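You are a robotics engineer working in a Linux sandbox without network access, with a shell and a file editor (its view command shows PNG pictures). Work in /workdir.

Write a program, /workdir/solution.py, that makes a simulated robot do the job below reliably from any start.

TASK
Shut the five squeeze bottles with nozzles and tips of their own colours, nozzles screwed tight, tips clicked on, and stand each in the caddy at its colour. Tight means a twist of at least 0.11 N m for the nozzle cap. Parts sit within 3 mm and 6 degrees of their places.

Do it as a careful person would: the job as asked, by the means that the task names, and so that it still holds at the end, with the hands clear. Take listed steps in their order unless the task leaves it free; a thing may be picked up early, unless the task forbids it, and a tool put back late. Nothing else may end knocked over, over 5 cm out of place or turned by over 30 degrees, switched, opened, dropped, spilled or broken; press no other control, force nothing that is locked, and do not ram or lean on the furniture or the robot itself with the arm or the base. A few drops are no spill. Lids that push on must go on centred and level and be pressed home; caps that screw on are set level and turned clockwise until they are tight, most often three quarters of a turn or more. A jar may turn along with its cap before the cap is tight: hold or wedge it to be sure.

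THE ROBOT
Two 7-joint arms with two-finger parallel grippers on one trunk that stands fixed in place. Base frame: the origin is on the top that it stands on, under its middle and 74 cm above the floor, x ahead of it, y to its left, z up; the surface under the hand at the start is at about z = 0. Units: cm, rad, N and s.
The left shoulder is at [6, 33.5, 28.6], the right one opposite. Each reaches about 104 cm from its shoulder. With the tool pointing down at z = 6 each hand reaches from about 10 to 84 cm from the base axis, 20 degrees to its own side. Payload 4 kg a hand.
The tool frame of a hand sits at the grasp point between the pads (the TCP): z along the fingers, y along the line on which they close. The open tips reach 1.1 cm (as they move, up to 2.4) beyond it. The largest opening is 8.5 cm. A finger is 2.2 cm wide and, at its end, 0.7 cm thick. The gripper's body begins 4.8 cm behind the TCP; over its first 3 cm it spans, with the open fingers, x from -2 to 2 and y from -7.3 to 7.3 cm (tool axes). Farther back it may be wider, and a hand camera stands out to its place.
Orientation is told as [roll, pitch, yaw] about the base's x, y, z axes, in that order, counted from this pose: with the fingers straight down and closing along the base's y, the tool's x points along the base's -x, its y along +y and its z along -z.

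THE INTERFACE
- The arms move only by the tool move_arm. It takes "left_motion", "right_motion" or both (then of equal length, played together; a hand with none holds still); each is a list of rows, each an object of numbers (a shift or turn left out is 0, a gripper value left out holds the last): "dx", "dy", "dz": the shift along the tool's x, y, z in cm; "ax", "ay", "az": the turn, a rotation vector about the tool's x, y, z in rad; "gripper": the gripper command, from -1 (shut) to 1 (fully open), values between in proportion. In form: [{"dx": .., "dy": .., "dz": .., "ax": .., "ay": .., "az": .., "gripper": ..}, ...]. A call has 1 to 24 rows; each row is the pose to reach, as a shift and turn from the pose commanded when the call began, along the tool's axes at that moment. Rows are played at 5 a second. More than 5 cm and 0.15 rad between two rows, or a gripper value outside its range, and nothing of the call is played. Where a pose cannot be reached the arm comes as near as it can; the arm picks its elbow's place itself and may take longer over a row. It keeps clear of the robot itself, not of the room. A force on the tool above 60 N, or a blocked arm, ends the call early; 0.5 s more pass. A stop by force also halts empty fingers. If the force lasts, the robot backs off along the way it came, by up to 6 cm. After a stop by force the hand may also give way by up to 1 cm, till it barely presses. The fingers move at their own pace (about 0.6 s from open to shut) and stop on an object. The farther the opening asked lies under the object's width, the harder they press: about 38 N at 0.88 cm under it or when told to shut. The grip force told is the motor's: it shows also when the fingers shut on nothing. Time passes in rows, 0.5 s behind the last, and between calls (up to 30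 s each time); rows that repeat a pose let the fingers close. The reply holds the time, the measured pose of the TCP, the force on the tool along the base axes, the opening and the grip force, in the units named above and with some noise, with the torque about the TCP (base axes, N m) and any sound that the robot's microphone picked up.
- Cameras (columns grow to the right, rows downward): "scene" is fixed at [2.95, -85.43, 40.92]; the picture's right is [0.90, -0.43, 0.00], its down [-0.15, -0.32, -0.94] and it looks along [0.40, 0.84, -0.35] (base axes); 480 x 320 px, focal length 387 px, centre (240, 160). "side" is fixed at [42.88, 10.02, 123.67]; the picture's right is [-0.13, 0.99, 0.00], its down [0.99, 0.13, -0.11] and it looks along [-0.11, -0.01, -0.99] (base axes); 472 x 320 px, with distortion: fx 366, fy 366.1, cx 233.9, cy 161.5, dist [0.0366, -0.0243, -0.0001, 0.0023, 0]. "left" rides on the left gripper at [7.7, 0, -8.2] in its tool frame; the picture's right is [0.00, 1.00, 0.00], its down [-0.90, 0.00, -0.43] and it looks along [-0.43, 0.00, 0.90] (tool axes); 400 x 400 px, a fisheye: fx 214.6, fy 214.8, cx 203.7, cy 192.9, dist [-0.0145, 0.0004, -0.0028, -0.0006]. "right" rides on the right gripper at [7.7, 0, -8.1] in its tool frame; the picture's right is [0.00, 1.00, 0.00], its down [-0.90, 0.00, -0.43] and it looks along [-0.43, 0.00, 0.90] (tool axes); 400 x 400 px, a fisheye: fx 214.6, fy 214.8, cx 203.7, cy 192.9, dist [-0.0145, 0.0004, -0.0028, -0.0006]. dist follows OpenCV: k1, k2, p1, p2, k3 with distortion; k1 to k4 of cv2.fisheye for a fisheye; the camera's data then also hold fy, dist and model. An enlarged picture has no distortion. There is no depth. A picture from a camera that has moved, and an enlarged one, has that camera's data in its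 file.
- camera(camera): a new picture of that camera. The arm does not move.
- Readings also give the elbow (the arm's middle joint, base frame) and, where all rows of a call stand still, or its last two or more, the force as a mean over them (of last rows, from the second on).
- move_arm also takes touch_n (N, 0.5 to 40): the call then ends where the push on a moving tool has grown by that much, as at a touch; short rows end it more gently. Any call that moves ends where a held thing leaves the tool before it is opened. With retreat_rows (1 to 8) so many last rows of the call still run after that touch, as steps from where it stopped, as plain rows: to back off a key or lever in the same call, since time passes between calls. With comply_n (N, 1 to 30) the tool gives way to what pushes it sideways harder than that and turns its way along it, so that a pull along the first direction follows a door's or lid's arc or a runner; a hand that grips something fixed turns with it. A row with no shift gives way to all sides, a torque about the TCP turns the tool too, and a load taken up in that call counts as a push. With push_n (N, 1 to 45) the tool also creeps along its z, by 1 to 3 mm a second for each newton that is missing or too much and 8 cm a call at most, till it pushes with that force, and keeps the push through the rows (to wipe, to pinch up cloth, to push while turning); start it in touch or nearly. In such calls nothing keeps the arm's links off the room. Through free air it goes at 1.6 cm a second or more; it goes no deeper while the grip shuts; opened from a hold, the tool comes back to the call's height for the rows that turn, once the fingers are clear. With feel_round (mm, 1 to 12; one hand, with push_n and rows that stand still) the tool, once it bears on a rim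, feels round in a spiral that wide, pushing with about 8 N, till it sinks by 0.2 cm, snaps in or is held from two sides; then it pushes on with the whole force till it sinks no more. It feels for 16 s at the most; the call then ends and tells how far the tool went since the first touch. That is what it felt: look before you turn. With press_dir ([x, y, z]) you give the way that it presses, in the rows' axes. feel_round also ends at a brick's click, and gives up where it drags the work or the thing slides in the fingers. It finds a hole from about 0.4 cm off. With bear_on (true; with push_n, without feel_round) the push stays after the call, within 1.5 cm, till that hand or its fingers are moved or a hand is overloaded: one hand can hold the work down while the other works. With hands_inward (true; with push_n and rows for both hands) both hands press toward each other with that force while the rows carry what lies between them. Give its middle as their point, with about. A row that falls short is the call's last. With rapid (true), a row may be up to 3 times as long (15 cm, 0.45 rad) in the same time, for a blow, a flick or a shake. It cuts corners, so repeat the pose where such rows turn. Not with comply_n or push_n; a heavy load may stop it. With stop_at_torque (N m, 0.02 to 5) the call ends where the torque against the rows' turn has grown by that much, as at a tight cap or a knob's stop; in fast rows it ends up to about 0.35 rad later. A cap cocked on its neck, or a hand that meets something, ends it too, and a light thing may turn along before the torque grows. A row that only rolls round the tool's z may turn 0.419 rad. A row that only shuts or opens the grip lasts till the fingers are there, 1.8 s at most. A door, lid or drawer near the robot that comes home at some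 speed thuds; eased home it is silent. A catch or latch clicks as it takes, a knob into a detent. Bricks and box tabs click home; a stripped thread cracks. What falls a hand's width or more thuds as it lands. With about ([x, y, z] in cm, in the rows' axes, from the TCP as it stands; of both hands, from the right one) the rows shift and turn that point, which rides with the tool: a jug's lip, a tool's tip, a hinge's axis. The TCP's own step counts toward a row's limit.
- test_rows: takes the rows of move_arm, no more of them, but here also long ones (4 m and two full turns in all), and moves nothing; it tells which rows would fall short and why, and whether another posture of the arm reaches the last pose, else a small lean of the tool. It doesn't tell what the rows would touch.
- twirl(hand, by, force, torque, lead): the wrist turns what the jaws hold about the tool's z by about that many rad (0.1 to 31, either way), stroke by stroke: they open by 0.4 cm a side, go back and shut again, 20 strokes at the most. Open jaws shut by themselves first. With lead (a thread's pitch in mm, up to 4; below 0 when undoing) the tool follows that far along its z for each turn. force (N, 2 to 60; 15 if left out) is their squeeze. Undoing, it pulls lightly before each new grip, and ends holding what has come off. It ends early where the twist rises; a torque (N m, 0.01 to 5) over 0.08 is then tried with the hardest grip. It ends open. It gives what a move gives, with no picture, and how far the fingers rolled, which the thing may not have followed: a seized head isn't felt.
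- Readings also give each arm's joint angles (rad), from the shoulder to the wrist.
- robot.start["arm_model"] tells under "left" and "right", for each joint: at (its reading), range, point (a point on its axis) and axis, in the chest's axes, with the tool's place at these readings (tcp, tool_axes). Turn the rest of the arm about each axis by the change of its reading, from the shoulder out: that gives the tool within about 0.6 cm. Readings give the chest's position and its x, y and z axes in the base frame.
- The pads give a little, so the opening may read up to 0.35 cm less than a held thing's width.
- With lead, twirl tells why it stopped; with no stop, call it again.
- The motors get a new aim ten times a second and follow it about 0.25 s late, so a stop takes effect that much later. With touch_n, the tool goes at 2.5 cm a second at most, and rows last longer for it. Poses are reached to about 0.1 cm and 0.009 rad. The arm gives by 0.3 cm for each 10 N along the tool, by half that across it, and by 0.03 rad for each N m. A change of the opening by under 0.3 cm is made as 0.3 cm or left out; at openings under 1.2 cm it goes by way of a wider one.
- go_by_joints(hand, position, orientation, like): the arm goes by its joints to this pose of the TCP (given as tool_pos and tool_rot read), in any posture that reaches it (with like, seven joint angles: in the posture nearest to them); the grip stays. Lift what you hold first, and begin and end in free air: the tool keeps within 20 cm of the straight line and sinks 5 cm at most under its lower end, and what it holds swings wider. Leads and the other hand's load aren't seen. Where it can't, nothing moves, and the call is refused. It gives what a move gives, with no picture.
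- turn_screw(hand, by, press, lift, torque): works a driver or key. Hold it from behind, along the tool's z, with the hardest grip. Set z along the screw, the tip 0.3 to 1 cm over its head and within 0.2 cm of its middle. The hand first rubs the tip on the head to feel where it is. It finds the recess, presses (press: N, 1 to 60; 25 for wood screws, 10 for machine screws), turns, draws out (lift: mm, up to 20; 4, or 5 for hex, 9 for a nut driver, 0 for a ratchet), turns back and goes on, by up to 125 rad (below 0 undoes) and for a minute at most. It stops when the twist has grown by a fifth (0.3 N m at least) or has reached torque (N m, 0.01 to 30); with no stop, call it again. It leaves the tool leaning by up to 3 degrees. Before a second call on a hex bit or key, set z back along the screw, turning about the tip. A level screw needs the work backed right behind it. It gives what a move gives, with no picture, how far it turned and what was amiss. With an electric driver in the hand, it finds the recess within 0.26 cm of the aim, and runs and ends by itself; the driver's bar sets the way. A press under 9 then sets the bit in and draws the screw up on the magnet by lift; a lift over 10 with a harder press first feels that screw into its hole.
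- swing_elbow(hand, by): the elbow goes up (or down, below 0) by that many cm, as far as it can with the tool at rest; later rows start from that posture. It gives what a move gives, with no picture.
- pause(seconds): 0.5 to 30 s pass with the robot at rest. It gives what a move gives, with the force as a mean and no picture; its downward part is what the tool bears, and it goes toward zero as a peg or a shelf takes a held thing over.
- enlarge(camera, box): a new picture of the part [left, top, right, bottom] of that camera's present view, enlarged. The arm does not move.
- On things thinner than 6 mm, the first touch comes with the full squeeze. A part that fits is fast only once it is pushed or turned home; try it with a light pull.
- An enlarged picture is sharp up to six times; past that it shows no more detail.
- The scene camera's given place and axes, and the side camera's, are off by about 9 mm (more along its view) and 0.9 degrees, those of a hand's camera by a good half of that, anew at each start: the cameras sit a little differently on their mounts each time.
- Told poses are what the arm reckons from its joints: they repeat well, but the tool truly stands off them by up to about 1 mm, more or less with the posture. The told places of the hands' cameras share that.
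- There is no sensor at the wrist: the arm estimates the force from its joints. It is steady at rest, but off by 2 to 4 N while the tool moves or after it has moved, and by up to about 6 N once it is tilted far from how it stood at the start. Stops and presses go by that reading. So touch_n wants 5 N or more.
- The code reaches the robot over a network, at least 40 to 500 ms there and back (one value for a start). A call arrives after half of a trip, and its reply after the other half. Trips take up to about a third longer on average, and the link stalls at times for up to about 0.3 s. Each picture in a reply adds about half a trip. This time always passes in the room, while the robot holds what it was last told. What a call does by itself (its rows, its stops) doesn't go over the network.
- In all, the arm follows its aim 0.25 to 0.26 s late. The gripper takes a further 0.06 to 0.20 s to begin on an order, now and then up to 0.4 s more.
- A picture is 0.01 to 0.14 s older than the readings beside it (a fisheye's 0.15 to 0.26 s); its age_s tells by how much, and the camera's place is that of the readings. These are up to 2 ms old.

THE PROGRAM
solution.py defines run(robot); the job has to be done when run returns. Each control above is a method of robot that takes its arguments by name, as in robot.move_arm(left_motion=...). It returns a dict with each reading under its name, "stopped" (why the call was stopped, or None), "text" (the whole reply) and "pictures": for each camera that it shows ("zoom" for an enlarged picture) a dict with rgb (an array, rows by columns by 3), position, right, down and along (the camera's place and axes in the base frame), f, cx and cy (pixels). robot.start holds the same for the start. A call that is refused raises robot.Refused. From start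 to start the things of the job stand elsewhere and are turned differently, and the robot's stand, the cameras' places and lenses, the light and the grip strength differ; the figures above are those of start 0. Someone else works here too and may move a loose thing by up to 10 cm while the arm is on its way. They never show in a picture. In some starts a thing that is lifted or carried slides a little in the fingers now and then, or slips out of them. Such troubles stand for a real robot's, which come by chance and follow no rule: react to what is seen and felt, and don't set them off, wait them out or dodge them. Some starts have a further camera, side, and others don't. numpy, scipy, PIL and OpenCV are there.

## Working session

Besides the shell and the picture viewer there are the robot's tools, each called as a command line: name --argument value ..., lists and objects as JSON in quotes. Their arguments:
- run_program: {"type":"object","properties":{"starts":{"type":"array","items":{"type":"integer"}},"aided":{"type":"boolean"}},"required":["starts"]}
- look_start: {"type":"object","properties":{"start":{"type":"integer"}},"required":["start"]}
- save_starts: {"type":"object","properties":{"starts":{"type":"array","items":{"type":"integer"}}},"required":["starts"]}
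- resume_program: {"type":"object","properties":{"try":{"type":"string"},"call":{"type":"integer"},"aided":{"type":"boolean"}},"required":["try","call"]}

Start 0 reads:
clock: 0.0
left_tool_pos: [43.73, 14.12, 28.09]
left_tool_rot: [0.0, 0.0, 0.0]
left_force: [0.0, 0.0, 0.0]
left_moment: [0.0, 0.0, 0.0]
left_gripper_width: 8.51
left_grasp_force: 0.0
left_joint angles: [-0.08, 0.4, -0.78, 1.569, 0.288, 1.292, 2.402]
left_elbow: [21.81, 35.0, 67.49]
right_tool_pos: [47.74, -25.99, 30.89]
right_tool_rot: [0.0, 0.0, 0.0]
right_force: [0.0, 0.0, 0.0]
right_moment: [0.0, 0.0, 0.0]
right_gripper_width: 8.51
right_grasp_force: 0.0
right_joint angles: [-0.6, 0.578, -1.293, 1.492, 0.557, 1.485, 2.447]
right_elbow: [24.0, -46.5, 64.1]
chest position: [-0.01, -0.0, 28.58]
chest axes: [[1.0, 0.0004, 0.0], [-0.0004, 1.0, 0.0], [0.0, 0.0, 1.0]]
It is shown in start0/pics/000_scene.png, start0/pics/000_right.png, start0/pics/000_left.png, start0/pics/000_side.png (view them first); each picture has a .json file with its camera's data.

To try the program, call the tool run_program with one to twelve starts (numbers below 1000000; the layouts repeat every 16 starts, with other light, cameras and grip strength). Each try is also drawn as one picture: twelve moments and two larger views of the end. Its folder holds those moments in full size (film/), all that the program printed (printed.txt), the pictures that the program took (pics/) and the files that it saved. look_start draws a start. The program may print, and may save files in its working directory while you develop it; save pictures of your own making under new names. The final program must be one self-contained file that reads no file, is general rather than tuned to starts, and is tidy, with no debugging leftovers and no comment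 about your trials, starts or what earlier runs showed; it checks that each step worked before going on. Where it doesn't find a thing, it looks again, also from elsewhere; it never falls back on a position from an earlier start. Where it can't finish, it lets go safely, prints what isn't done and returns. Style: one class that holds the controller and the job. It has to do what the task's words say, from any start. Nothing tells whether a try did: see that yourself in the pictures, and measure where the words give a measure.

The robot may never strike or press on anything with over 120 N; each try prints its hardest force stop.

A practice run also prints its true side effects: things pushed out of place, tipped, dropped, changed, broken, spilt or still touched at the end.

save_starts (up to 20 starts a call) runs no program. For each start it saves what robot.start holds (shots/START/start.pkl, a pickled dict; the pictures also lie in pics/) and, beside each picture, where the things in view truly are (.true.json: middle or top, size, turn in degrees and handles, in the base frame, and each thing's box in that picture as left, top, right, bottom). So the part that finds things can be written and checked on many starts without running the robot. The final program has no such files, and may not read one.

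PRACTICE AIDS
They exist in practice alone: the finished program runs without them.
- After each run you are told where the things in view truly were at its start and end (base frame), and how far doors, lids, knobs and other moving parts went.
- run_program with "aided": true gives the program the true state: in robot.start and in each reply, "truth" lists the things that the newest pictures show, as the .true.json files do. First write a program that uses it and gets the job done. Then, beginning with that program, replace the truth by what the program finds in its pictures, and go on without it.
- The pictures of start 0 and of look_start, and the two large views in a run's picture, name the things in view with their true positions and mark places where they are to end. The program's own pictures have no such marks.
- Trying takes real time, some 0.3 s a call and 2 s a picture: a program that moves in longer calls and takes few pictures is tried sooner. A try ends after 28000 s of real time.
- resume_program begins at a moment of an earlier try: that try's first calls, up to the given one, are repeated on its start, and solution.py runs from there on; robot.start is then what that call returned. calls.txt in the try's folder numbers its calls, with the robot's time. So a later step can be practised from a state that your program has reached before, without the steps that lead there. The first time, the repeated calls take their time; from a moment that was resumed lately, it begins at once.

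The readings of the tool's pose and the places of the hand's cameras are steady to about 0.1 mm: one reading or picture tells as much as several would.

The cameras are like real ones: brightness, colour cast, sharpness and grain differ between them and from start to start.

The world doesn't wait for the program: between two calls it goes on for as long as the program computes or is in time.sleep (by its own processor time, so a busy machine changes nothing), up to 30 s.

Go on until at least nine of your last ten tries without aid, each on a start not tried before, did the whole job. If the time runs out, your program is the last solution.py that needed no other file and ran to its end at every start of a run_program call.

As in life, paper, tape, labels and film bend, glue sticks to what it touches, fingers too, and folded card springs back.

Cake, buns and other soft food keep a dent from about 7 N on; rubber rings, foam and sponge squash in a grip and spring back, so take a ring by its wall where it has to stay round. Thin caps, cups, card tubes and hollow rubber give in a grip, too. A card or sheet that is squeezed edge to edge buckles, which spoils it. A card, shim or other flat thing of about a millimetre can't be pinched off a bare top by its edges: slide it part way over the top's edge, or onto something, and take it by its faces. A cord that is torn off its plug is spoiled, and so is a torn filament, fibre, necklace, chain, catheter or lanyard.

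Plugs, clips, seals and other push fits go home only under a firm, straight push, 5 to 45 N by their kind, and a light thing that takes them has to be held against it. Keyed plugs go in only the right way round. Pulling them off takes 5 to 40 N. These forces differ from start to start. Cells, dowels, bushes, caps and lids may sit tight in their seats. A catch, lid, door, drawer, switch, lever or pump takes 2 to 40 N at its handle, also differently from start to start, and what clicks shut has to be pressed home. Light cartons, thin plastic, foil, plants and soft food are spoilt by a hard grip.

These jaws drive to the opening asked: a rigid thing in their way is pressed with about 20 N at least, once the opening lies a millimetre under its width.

```bash
cd /workdir; ls -laR . | head -50; nproc; free -g; python3 -c "import cv2, scipy, numpy; print(cv2.__version__, scipy.__version__, numpy.__version__)"
```

```text
.:
total 16
drwxr-xr-x  4 agent agent 4096 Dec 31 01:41 .
drwxr-xr-x 22 root  root  4096 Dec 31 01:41 ..
drwxr-xr-x  2 agent agent 4096 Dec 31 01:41 pics
drwxr-xr-x  3 agent agent 4096 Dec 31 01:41 start0

./pics:
total 8
drwxr-xr-x 2 agent agent 4096 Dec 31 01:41 .
drwxr-xr-x 4 agent agent 4096 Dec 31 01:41 ..

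./start0:
total 12
drwxr-xr-x 3 agent agent 4096 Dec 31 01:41 .
drwxr-xr-x 4 agent agent 4096 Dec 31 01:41 ..
drwxr-xr-x 2 agent agent 4096 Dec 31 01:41 pics

./start0/pics:
total 988
drwxr-xr-x 2 agent agent   4096 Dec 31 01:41 .
drwxr-xr-x 3 agent agent   4096 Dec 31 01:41 ..
-rw-r--r-- 1 agent agent    269 Jan  1  1970 000_left.json
-rw-r--r-- 1 agent agent 224816 Jan  1  1970 000_left.png
-rw-r--r-- 1 agent agent    271 Jan  1  1970 000_right.json
-rw-r--r-- 1 agent agent 253207 Jan  1  1970 000_right.png
-rw-r--r-- 1 agent agent    194 Jan  1  1970 000_scene.json
-rw-r--r-- 1 agent agent 269489 Jan  1  1970 000_scene.png
-rw-r--r-- 1 agent agent    275 Jan  1  1970 000_side.json
-rw-r--r-- 1 agent agent 235886 Jan  1  1970 000_side.png
2
               total        used        free      shared  buff/cache   available
Mem:               3           0           3           0           0           3
Swap:              0           0           0
4.12.0 1.16.1 2.3.5
```

View /workdir/start0/pics/000_scene.png

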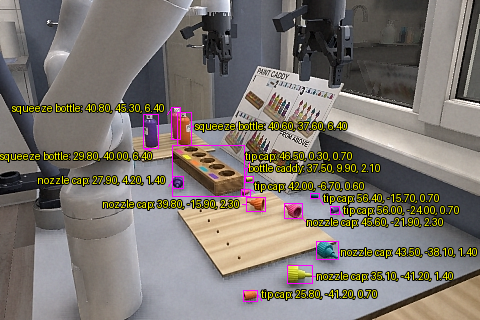

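View /workdir/start0/pics/000_side.png

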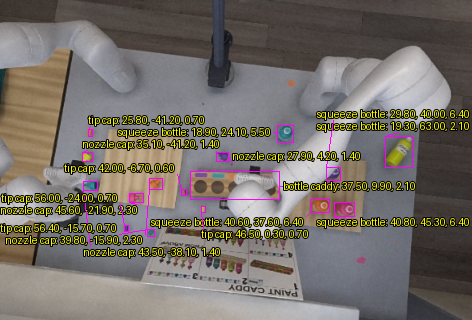

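View /workdir/start0/pics/000_left.png

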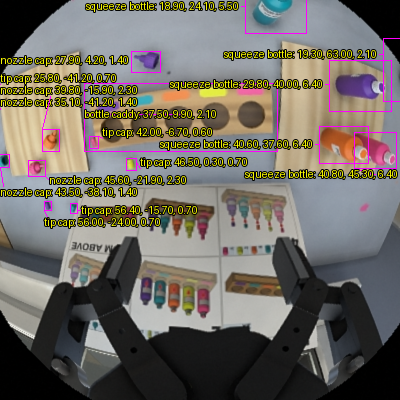

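View /workdir/start0/pics/000_right.png

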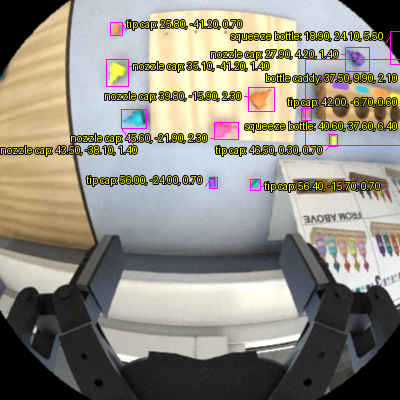

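save_starts --starts '[0,1,2,3,4,5,6,7,8,9,10,11,12,13,14,15]'

```text
shots/0: start.pkl, pics/000_scene.true.json, pics/000_right.true.json, pics/000_left.true.json, pics/000_side.true.json
shots/1: start.pkl, pics/000_scene.true.json, pics/000_right.true.json, pics/000_left.true.json, pics/000_side.true.json
shots/2: start.pkl, pics/000_scene.true.json, pics/000_right.true.json, pics/000_left.true.json, pics/000_side.true.json
shots/3: start.pkl, pics/000_scene.true.json, pics/000_right.true.json, pics/000_left.true.json, pics/000_side.true.json
shots/4: start.pkl, pics/000_scene.true.json, pics/000_right.true.json, pics/000_left.true.json, pics/000_side.true.json
shots/5: start.pkl, pics/000_scene.true.json, pics/000_right.true.json, pics/000_left.true.json, pics/000_side.true.json
shots/6: start.pkl, pics/000_scene.true.json, pics/000_right.true.json, pics/000_left.true.json, pics/000_side.true.json
shots/7: start.pkl, pics/000_scene.true.json, pics/000_right.true.json, pics/000_left.true.json, pics/000_side.true.json
shots/8: start.pkl, pics/000_scene.true.json, pics/000_right.true.json, pics/000_left.true.json, pics/000_side.true.json
shots/9: start.pkl, pics/000_scene.true.json, pics/000_right.true.json, pics/000_left.true.json, pics/000_side.true.json
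shots/10: start.pkl, pics/000_scene.true.json, pics/000_right.true.json, pics/000_left.true.json, pics/000_side.true.json
shots/11: start.pkl, pics/000_scene.true.json, pics/000_right.true.json, pics/000_left.true.json, pics/000_side.true.json
shots/12: start.pkl, pics/000_scene.true.json, pics/000_right.true.json, pics/000_left.true.json, pics/000_side.true.json
shots/13: start.pkl, pics/000_scene.true.json, pics/000_right.true.json, pics/000_left.true.json, pics/000_side.true.json
shots/14: start.pkl, pics/000_scene.true.json, pics/000_right.true.json, pics/000_left.true.json, pics/000_side.true.json
shots/15: start.pkl, pics/000_scene.true.json, pics/000_right.true.json, pics/000_left.true.json, pics/000_side.true.json
```

```bash
cd /workdir; cat start0/pics/*.json; python3 -c "import torch" ; pip list 2>/dev/null | head -50; which gcc g++ cc
```

```text
{"position": [36.02, 13.92, 36.28], "right": [-0.0001, 1.0, -0.0001], "down": [0.9025, 0.0001, 0.4307], "along": [0.4307, -0.0, -0.9025], "f": 214.6, "cx": 203.7, "cy": 192.9, "fy": 214.8, "dist": [-0.0145, 0.0004, -0.0028, -0.0006], "model": "fisheye", "age_s": 0.246}{"position": [40.02, -25.95, 39.03], "right": [0.0007, 1.0, 0.0005], "down": [0.9023, -0.0009, 0.4312], "along": [0.4312, 0.0001, -0.9023], "f": 214.6, "cx": 203.7, "cy": 192.9, "fy": 214.8, "dist": [-0.0145, 0.0004, -0.0028, -0.0006], "model": "fisheye", "age_s": 0.173}{"position": [2.95, -85.43, 40.92], "right": [0.903, -0.4297, 0.0], "down": [-0.1523, -0.3201, -0.9351], "along": [0.4018, 0.8443, -0.3545], "f": 387.2, "cx": 240.0, "cy": 160.0, "age_s": 0.069}{"position": [42.88, 10.02, 123.67], "right": [-0.1322, 0.9912, 0.0], "down": [0.9852, 0.1314, -0.1104], "along": [-0.1094, -0.0146, -0.9939], "f": 366.0, "cx": 233.9, "cy": 161.5, "fy": 366.1,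 "dist": [0.0366, -0.0243, -0.0001, 0.0023, 0], "model": "radial", "age_s": 0.057}Traceback (most recent call last):
  File "<string>", line 1, in <module>
    import torch
ModuleNotFoundError: No module named 'torch'
which: no gcc in (/usr/local/sbin:/usr/local/bin:/usr/sbin:/usr/bin:/sbin:/bin)
which: no g++ in (/usr/local/sbin:/usr/local/bin:/usr/sbin:/usr/bin:/sbin:/bin)
which: no cc in (/usr/local/sbin:/usr/local/bin:/usr/sbin:/usr/bin:/sbin:/bin)
```

```bash
cd /workdir; ls -R shots/0; cat shots/0/pics/000_side.true.json; python3 -c "
import pickle
s=pickle.load(open('shots/0/start.pkl','rb'))
for k,v in s.items():
    if k=='pictures':
        for c,p in v.items(): print(c,{a:(b if a!='rgb' else b.shape) for a,b in p.items()})
    else: print(k,':',v)
"; python3 --version; python3 -c "
import pkgutil
print([m.name for m in pkgutil.iter_modules() if 'site-packages' in str(m.module_finder)])"
```

```text
shots/0:
pics
start.pkl

shots/0/pics:
000_left.json
000_left.png
000_left.true.json
000_right.json
000_right.png
000_right.true.json
000_scene.json
000_scene.png
000_scene.true.json
000_side.json
000_side.png
000_side.true.json
{"time_s": 0.0, "things": [{"name": "bottle caddy", "centre": [37.5, 9.9, 2.1], "size": [29.2, 8.0, 4.2], "yaw": -85.0, "tilt": 0, "foot_top_z": [0.0, 4.2], "box": [190, 171, 279, 199]}, {"name": "squeeze bottle", "centre": [40.8, 45.3, 6.4], "size": [4.2, 4.2, 11.0], "yaw": 97.0, "tilt": 0, "foot_top_z": [0.9, 11.9], "box": [334, 202, 354, 216]}, {"name": "squeeze bottle", "centre": [19.3, 63.0, 2.1], "size": [4.2, 4.2, 11.0], "yaw": 59.0, "tilt": 90, "foot_top_z": [-0.2, 4.5], "box": [385, 136, 412, 167]}, {"name": "squeeze bottle", "centre": [40.6, 37.6, 6.4], "size": [4.2, 4.2, 11.0], "yaw": 74.0, "tilt": 0, "foot_top_z": [0.9, 11.9],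 "box": [310, 199, 329, 212]}, {"name": "squeeze bottle", "centre": [18.9, 24.1, 5.5], "size": [4.2, 4.2, 11.0], "yaw": 79.0, "tilt": 0, "foot_top_z": [0.0, 11.0], "box": [277, 125, 293, 142]}, {"name": "squeeze bottle", "centre": [29.8, 40.0, 6.4], "size": [4.2, 4.2, 11.0], "yaw": -105.0, "tilt": 0, "foot_top_z": [0.9, 11.9], "box": [326, 167, 340, 180]}, {"name": "nozzle cap", "centre": [45.6, -21.9, 2.3], "size": [2.8, 2.8, 4.0], "yaw": 100.0, "tilt": 90, "foot_top_z": [0.9, 3.7], "box": [129, 193, 143, 202]}, {"name": "tip cap", "centre": [42.0, -6.7, 0.6], "size": [1.3, 1.3, 1.9], "yaw": 109.0, "tilt": 90, "foot_top_z": [-0.1, 1.4], "box": [181, 189, 186, 195]}, {"name": "nozzle cap", "centre": [35.1, -41.2, 1.4], "size": [2.8, 2.8, 4.0], "yaw": -33.0, "tilt": 90, "foot_top_z": [0.0, 2.8], "box": [82, 152, 92, 161]}, {"name": "tip cap", "centre": [46.5, 0.3, 0.7], "size": [1.3, 1.3, 1.9], "yaw": -171.0, "tilt": 90, "foot_top_z": [0.0, 1.3], "box": [201, 206, 205, 212]}, {"name": "nozzle cap", "centre": [39.8, -15.9, 2.3], "size": [2.8, 2.8, 4.0], "yaw": 134.0, "tilt": 90, "foot_top_z": [0.9, 3.7], "box": [149, 178, 162, 189]}, {"name": "tip cap", "centre": [25.8, -41.2, 0.7], "size": [1.3, 1.3, 1.9], "yaw": -6.0, "tilt": 90, "foot_top_z": [0.0, 1.3], "box": [88, 129, 92, 136]}, {"name": "nozzle cap", "centre": [43.5, -38.1, 1.4], "size": [2.8, 2.8, 4.0], "yaw": -82.0, "tilt": 90, "foot_top_z": [0.0, 2.8], "box": [83, 181, 97, 190]}, {"name": "tip cap", "centre": [56.4, -15.7, 0.7], "size": [1.3, 1.3, 1.9], "yaw": -36.0, "tilt": 90, "foot_top_z": [0.0, 1.3], "box": [147, 229, 154, 236]}, {"name": "nozzle cap", "centre": [27.9, 4.2, 1.4], "size": [2.8, 2.8, 4.0], "yaw": -110.0, "tilt": 90, "foot_top_z": [0.0, 2.8], "box": [216, 152, 228, 161]}, {"name": "tip cap", "centre":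 [56.0, -24.0, 0.7], "size": [1.3, 1.3, 1.9], "yaw": 5.0, "tilt": 90, "foot_top_z": [0.0, 1.3], "box": [124, 225, 128, 231]}]}stopped : None
text : clock: 0.0
left_tool_pos: [43.73, 14.12, 28.09]
left_tool_rot: [0.0, 0.0, 0.0]
left_force: [0.0, 0.0, 0.0]
left_moment: [0.0, 0.0, 0.0]
left_gripper_width: 8.51
left_grasp_force: 0.0
left_joint angles: [-0.08, 0.4, -0.78, 1.569, 0.288, 1.292, 2.402]
left_elbow: [21.81, 35.0, 67.49]
right_tool_pos: [47.74, -25.99, 30.89]
right_tool_rot: [0.0, 0.0, 0.0]
right_force: [0.0, 0.0, 0.0]
right_moment: [0.0, 0.0, 0.0]
right_gripper_width: 8.51
right_grasp_force: 0.0
right_joint angles: [-0.6, 0.578, -1.293, 1.492, 0.557, 1.485, 2.447]
right_elbow: [24.0, -46.5, 64.1]
chest position: [-0.01, -0.0, 28.58]
chest axes: [[1.0, 0.0004, 0.0], [-0.0004, 1.0, 0.0], [0.0, 0.0, 1.0]]
clock : 0.0
left_tool_pos : [43.73, 14.12, 28.09]
left_tool_rot : [0.0, 0.0, 0.0]
left_force : [0.0, 0.0, 0.0]
left_moment : [0.0, 0.0, 0.0]
left_gripper_width : 8.51
left_grasp_force : 0.0
left_joint angles : [-0.08, 0.4, -0.78, 1.569, 0.288, 1.292, 2.402]
left_elbow : [21.81, 35.0, 67.49]
right_tool_pos : [47.74, -25.99, 30.89]
right_tool_rot : [0.0, 0.0, 0.0]
right_force : [0.0, 0.0, 0.0]
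right_moment : [0.0, 0.0, 0.0]
right_gripper_width : 8.51
right_grasp_force : 0.0
right_joint angles : [-0.6, 0.578, -1.293, 1.492, 0.557, 1.485, 2.447]
right_elbow : [24.0, -46.5, 64.1]
chest position : [-0.01, -0.0, 28.58]
chest axes : [[1.0, 0.0004, 0.0], [-0.0004, 1.0, 0.0], [0.0, 0.0, 1.0]]
scene {'position': array([  2.95, -85.43,  40.92]), 'right': array([ 0.903 , -0.4297,  0.    ]), 'down': array([-0.1523, -0.3201, -0.9351]), 'along': array([ 0.4018,  0.8443, -0.3545]), 'f': 387.2, 'cx': 240.0, 'cy': 160.0, 'age_s': 0.069, 'rgb': (320, 480, 3)}
right {'position': array([ 40.02, -25.95,  39.03]), 'right': array([7.e-04, 1.e+00, 5.e-04]), 'down': array([ 9.023e-01, -9.000e-04,  4.312e-01]), 'along': array([ 4.312e-01,  1.000e-04, -9.023e-01]), 'f': 214.6, 'cx': 203.7, 'cy': 192.9, 'fy': 214.8, 'dist': array([-0.0145,  0.0004, -0.0028, -0.0006]), 'model': 'fisheye', 'age_s': 0.173, 'rgb': (400, 400, 3)}
left {'position': array([36.02, 13.92, 36.28]), 'right': array([-1.e-04,  1.e+00, -1.e-04]), 'down': array([9.025e-01, 1.000e-04, 4.307e-01]), 'along': array([ 0.4307, -0.    , -0.9025]), 'f': 214.6, 'cx': 203.7, 'cy': 192.9, 'fy': 214.8, 'dist': array([-0.0145,  0.0004, -0.0028, -0.0006]), 'model': 'fisheye', 'age_s': 0.246, 'rgb': (400, 400, 3)}
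side {'position': array([ 42.88,  10.02, 123.67]), 'right': array([-0.1322,  0.9912,  0.    ]), 'down': array([ 0.9852,  0.1314, -0.1104]), 'along': array([-0.1094, -0.0146, -0.9939]), 'f': 366.0, 'cx': 233.9, 'cy': 161.5, 'fy': 366.1, 'dist': array([ 0.0366, -0.0243, -0.0001,  0.0023,  0.    ]), 'model': 'radial', 'age_s': 0.057, 'rgb': (320, 472, 3)}
arm_model : {'left': {'at': [-0.08081, 0.39933, -0.78069, 1.56975, 0.28833, 1.29119, 2.40087], 'range': [[-3.05433, 3.05433], [-2.19911, 2.19911], [-3.05433, 3.05433], [0.03491, 2.53073], [-3.05433, 3.05433], [-2.04204, 2.04204], [-3.05433, 3.05433]], 'point': [[6.0, 33.0, -12.83], [5.96, 33.54, 0.0], [14.06, 34.83, 19.39], [21.84, 35.01, 38.94], [36.25, 21.01, 33.38], [43.76, 14.12, 30.47], [43.75, 14.1, 13.72]], 'axis': [[0.0, 0.0, -1.0], [-0.0808, 0.9967, 0.0], [0.3876, 0.0314, 0.9213], [0.5889, 0.7605, -0.2737], [0.7097, -0.6486, -0.2752], [0.6746, 0.7382, -0.0003], [0.0003, -0.0007, -1.0]], 'slides': [False, False, False, False, False, False, False], 'tcp': [43.76, 14.09, -0.48], 'tool_axes': [[-1.0, -0.0004, -0.0003], [-0.0004, 1.0, -0.0007], [0.0003, -0.0007, -1.0]]}, 'right': {'at': [-0.60022, 0.57858, -1.29294, 1.49295, 0.55641, 1.48562, 2.44643], 'range': [[-3.05433, 3.05433], [-2.19911, 2.19911], [-3.05433, 3.05433], [0.03491, 2.53073], [-3.05433, 3.05433], [-2.04204, 2.04204], [-3.05433, 3.05433]], 'point': [[6.0, -33.0, -12.83], [5.7, -33.44, 0.0], [14.83, -40.47, 17.62], [24.0, -46.53, 35.57], [39.63, -32.8, 34.15], [47.73, -26.03, 33.25], [47.73, -26.02, 16.51]], 'axis': [[0.0, 0.0, 1.0], [0.5649, 0.8252, 0.0], [-0.4512, 0.3089, -0.8373], [-0.5095, 0.6811, 0.5258], [-0.7656, -0.6378, 0.0843], [-0.6401, 0.7683, -0.0005], [-0.0008, -0.0001, 1.0]], 'slides': [False, False, False, False, False, False, False], 'tcp':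 [47.74, -26.02, 2.3], 'tool_axes': [[-1.0, 0.0006, -0.0008], [0.0006, 1.0, 0.0001], [0.0008, 0.0001, -1.0]]}}
Python 3.13.15
['OpenGL', 'PIL', 'absl', 'etils', 'fsspec', 'glfw', 'importlib_resources', 'mujoco', 'numpy', 'scipy', 'typing_extensions', 'zipp']
```

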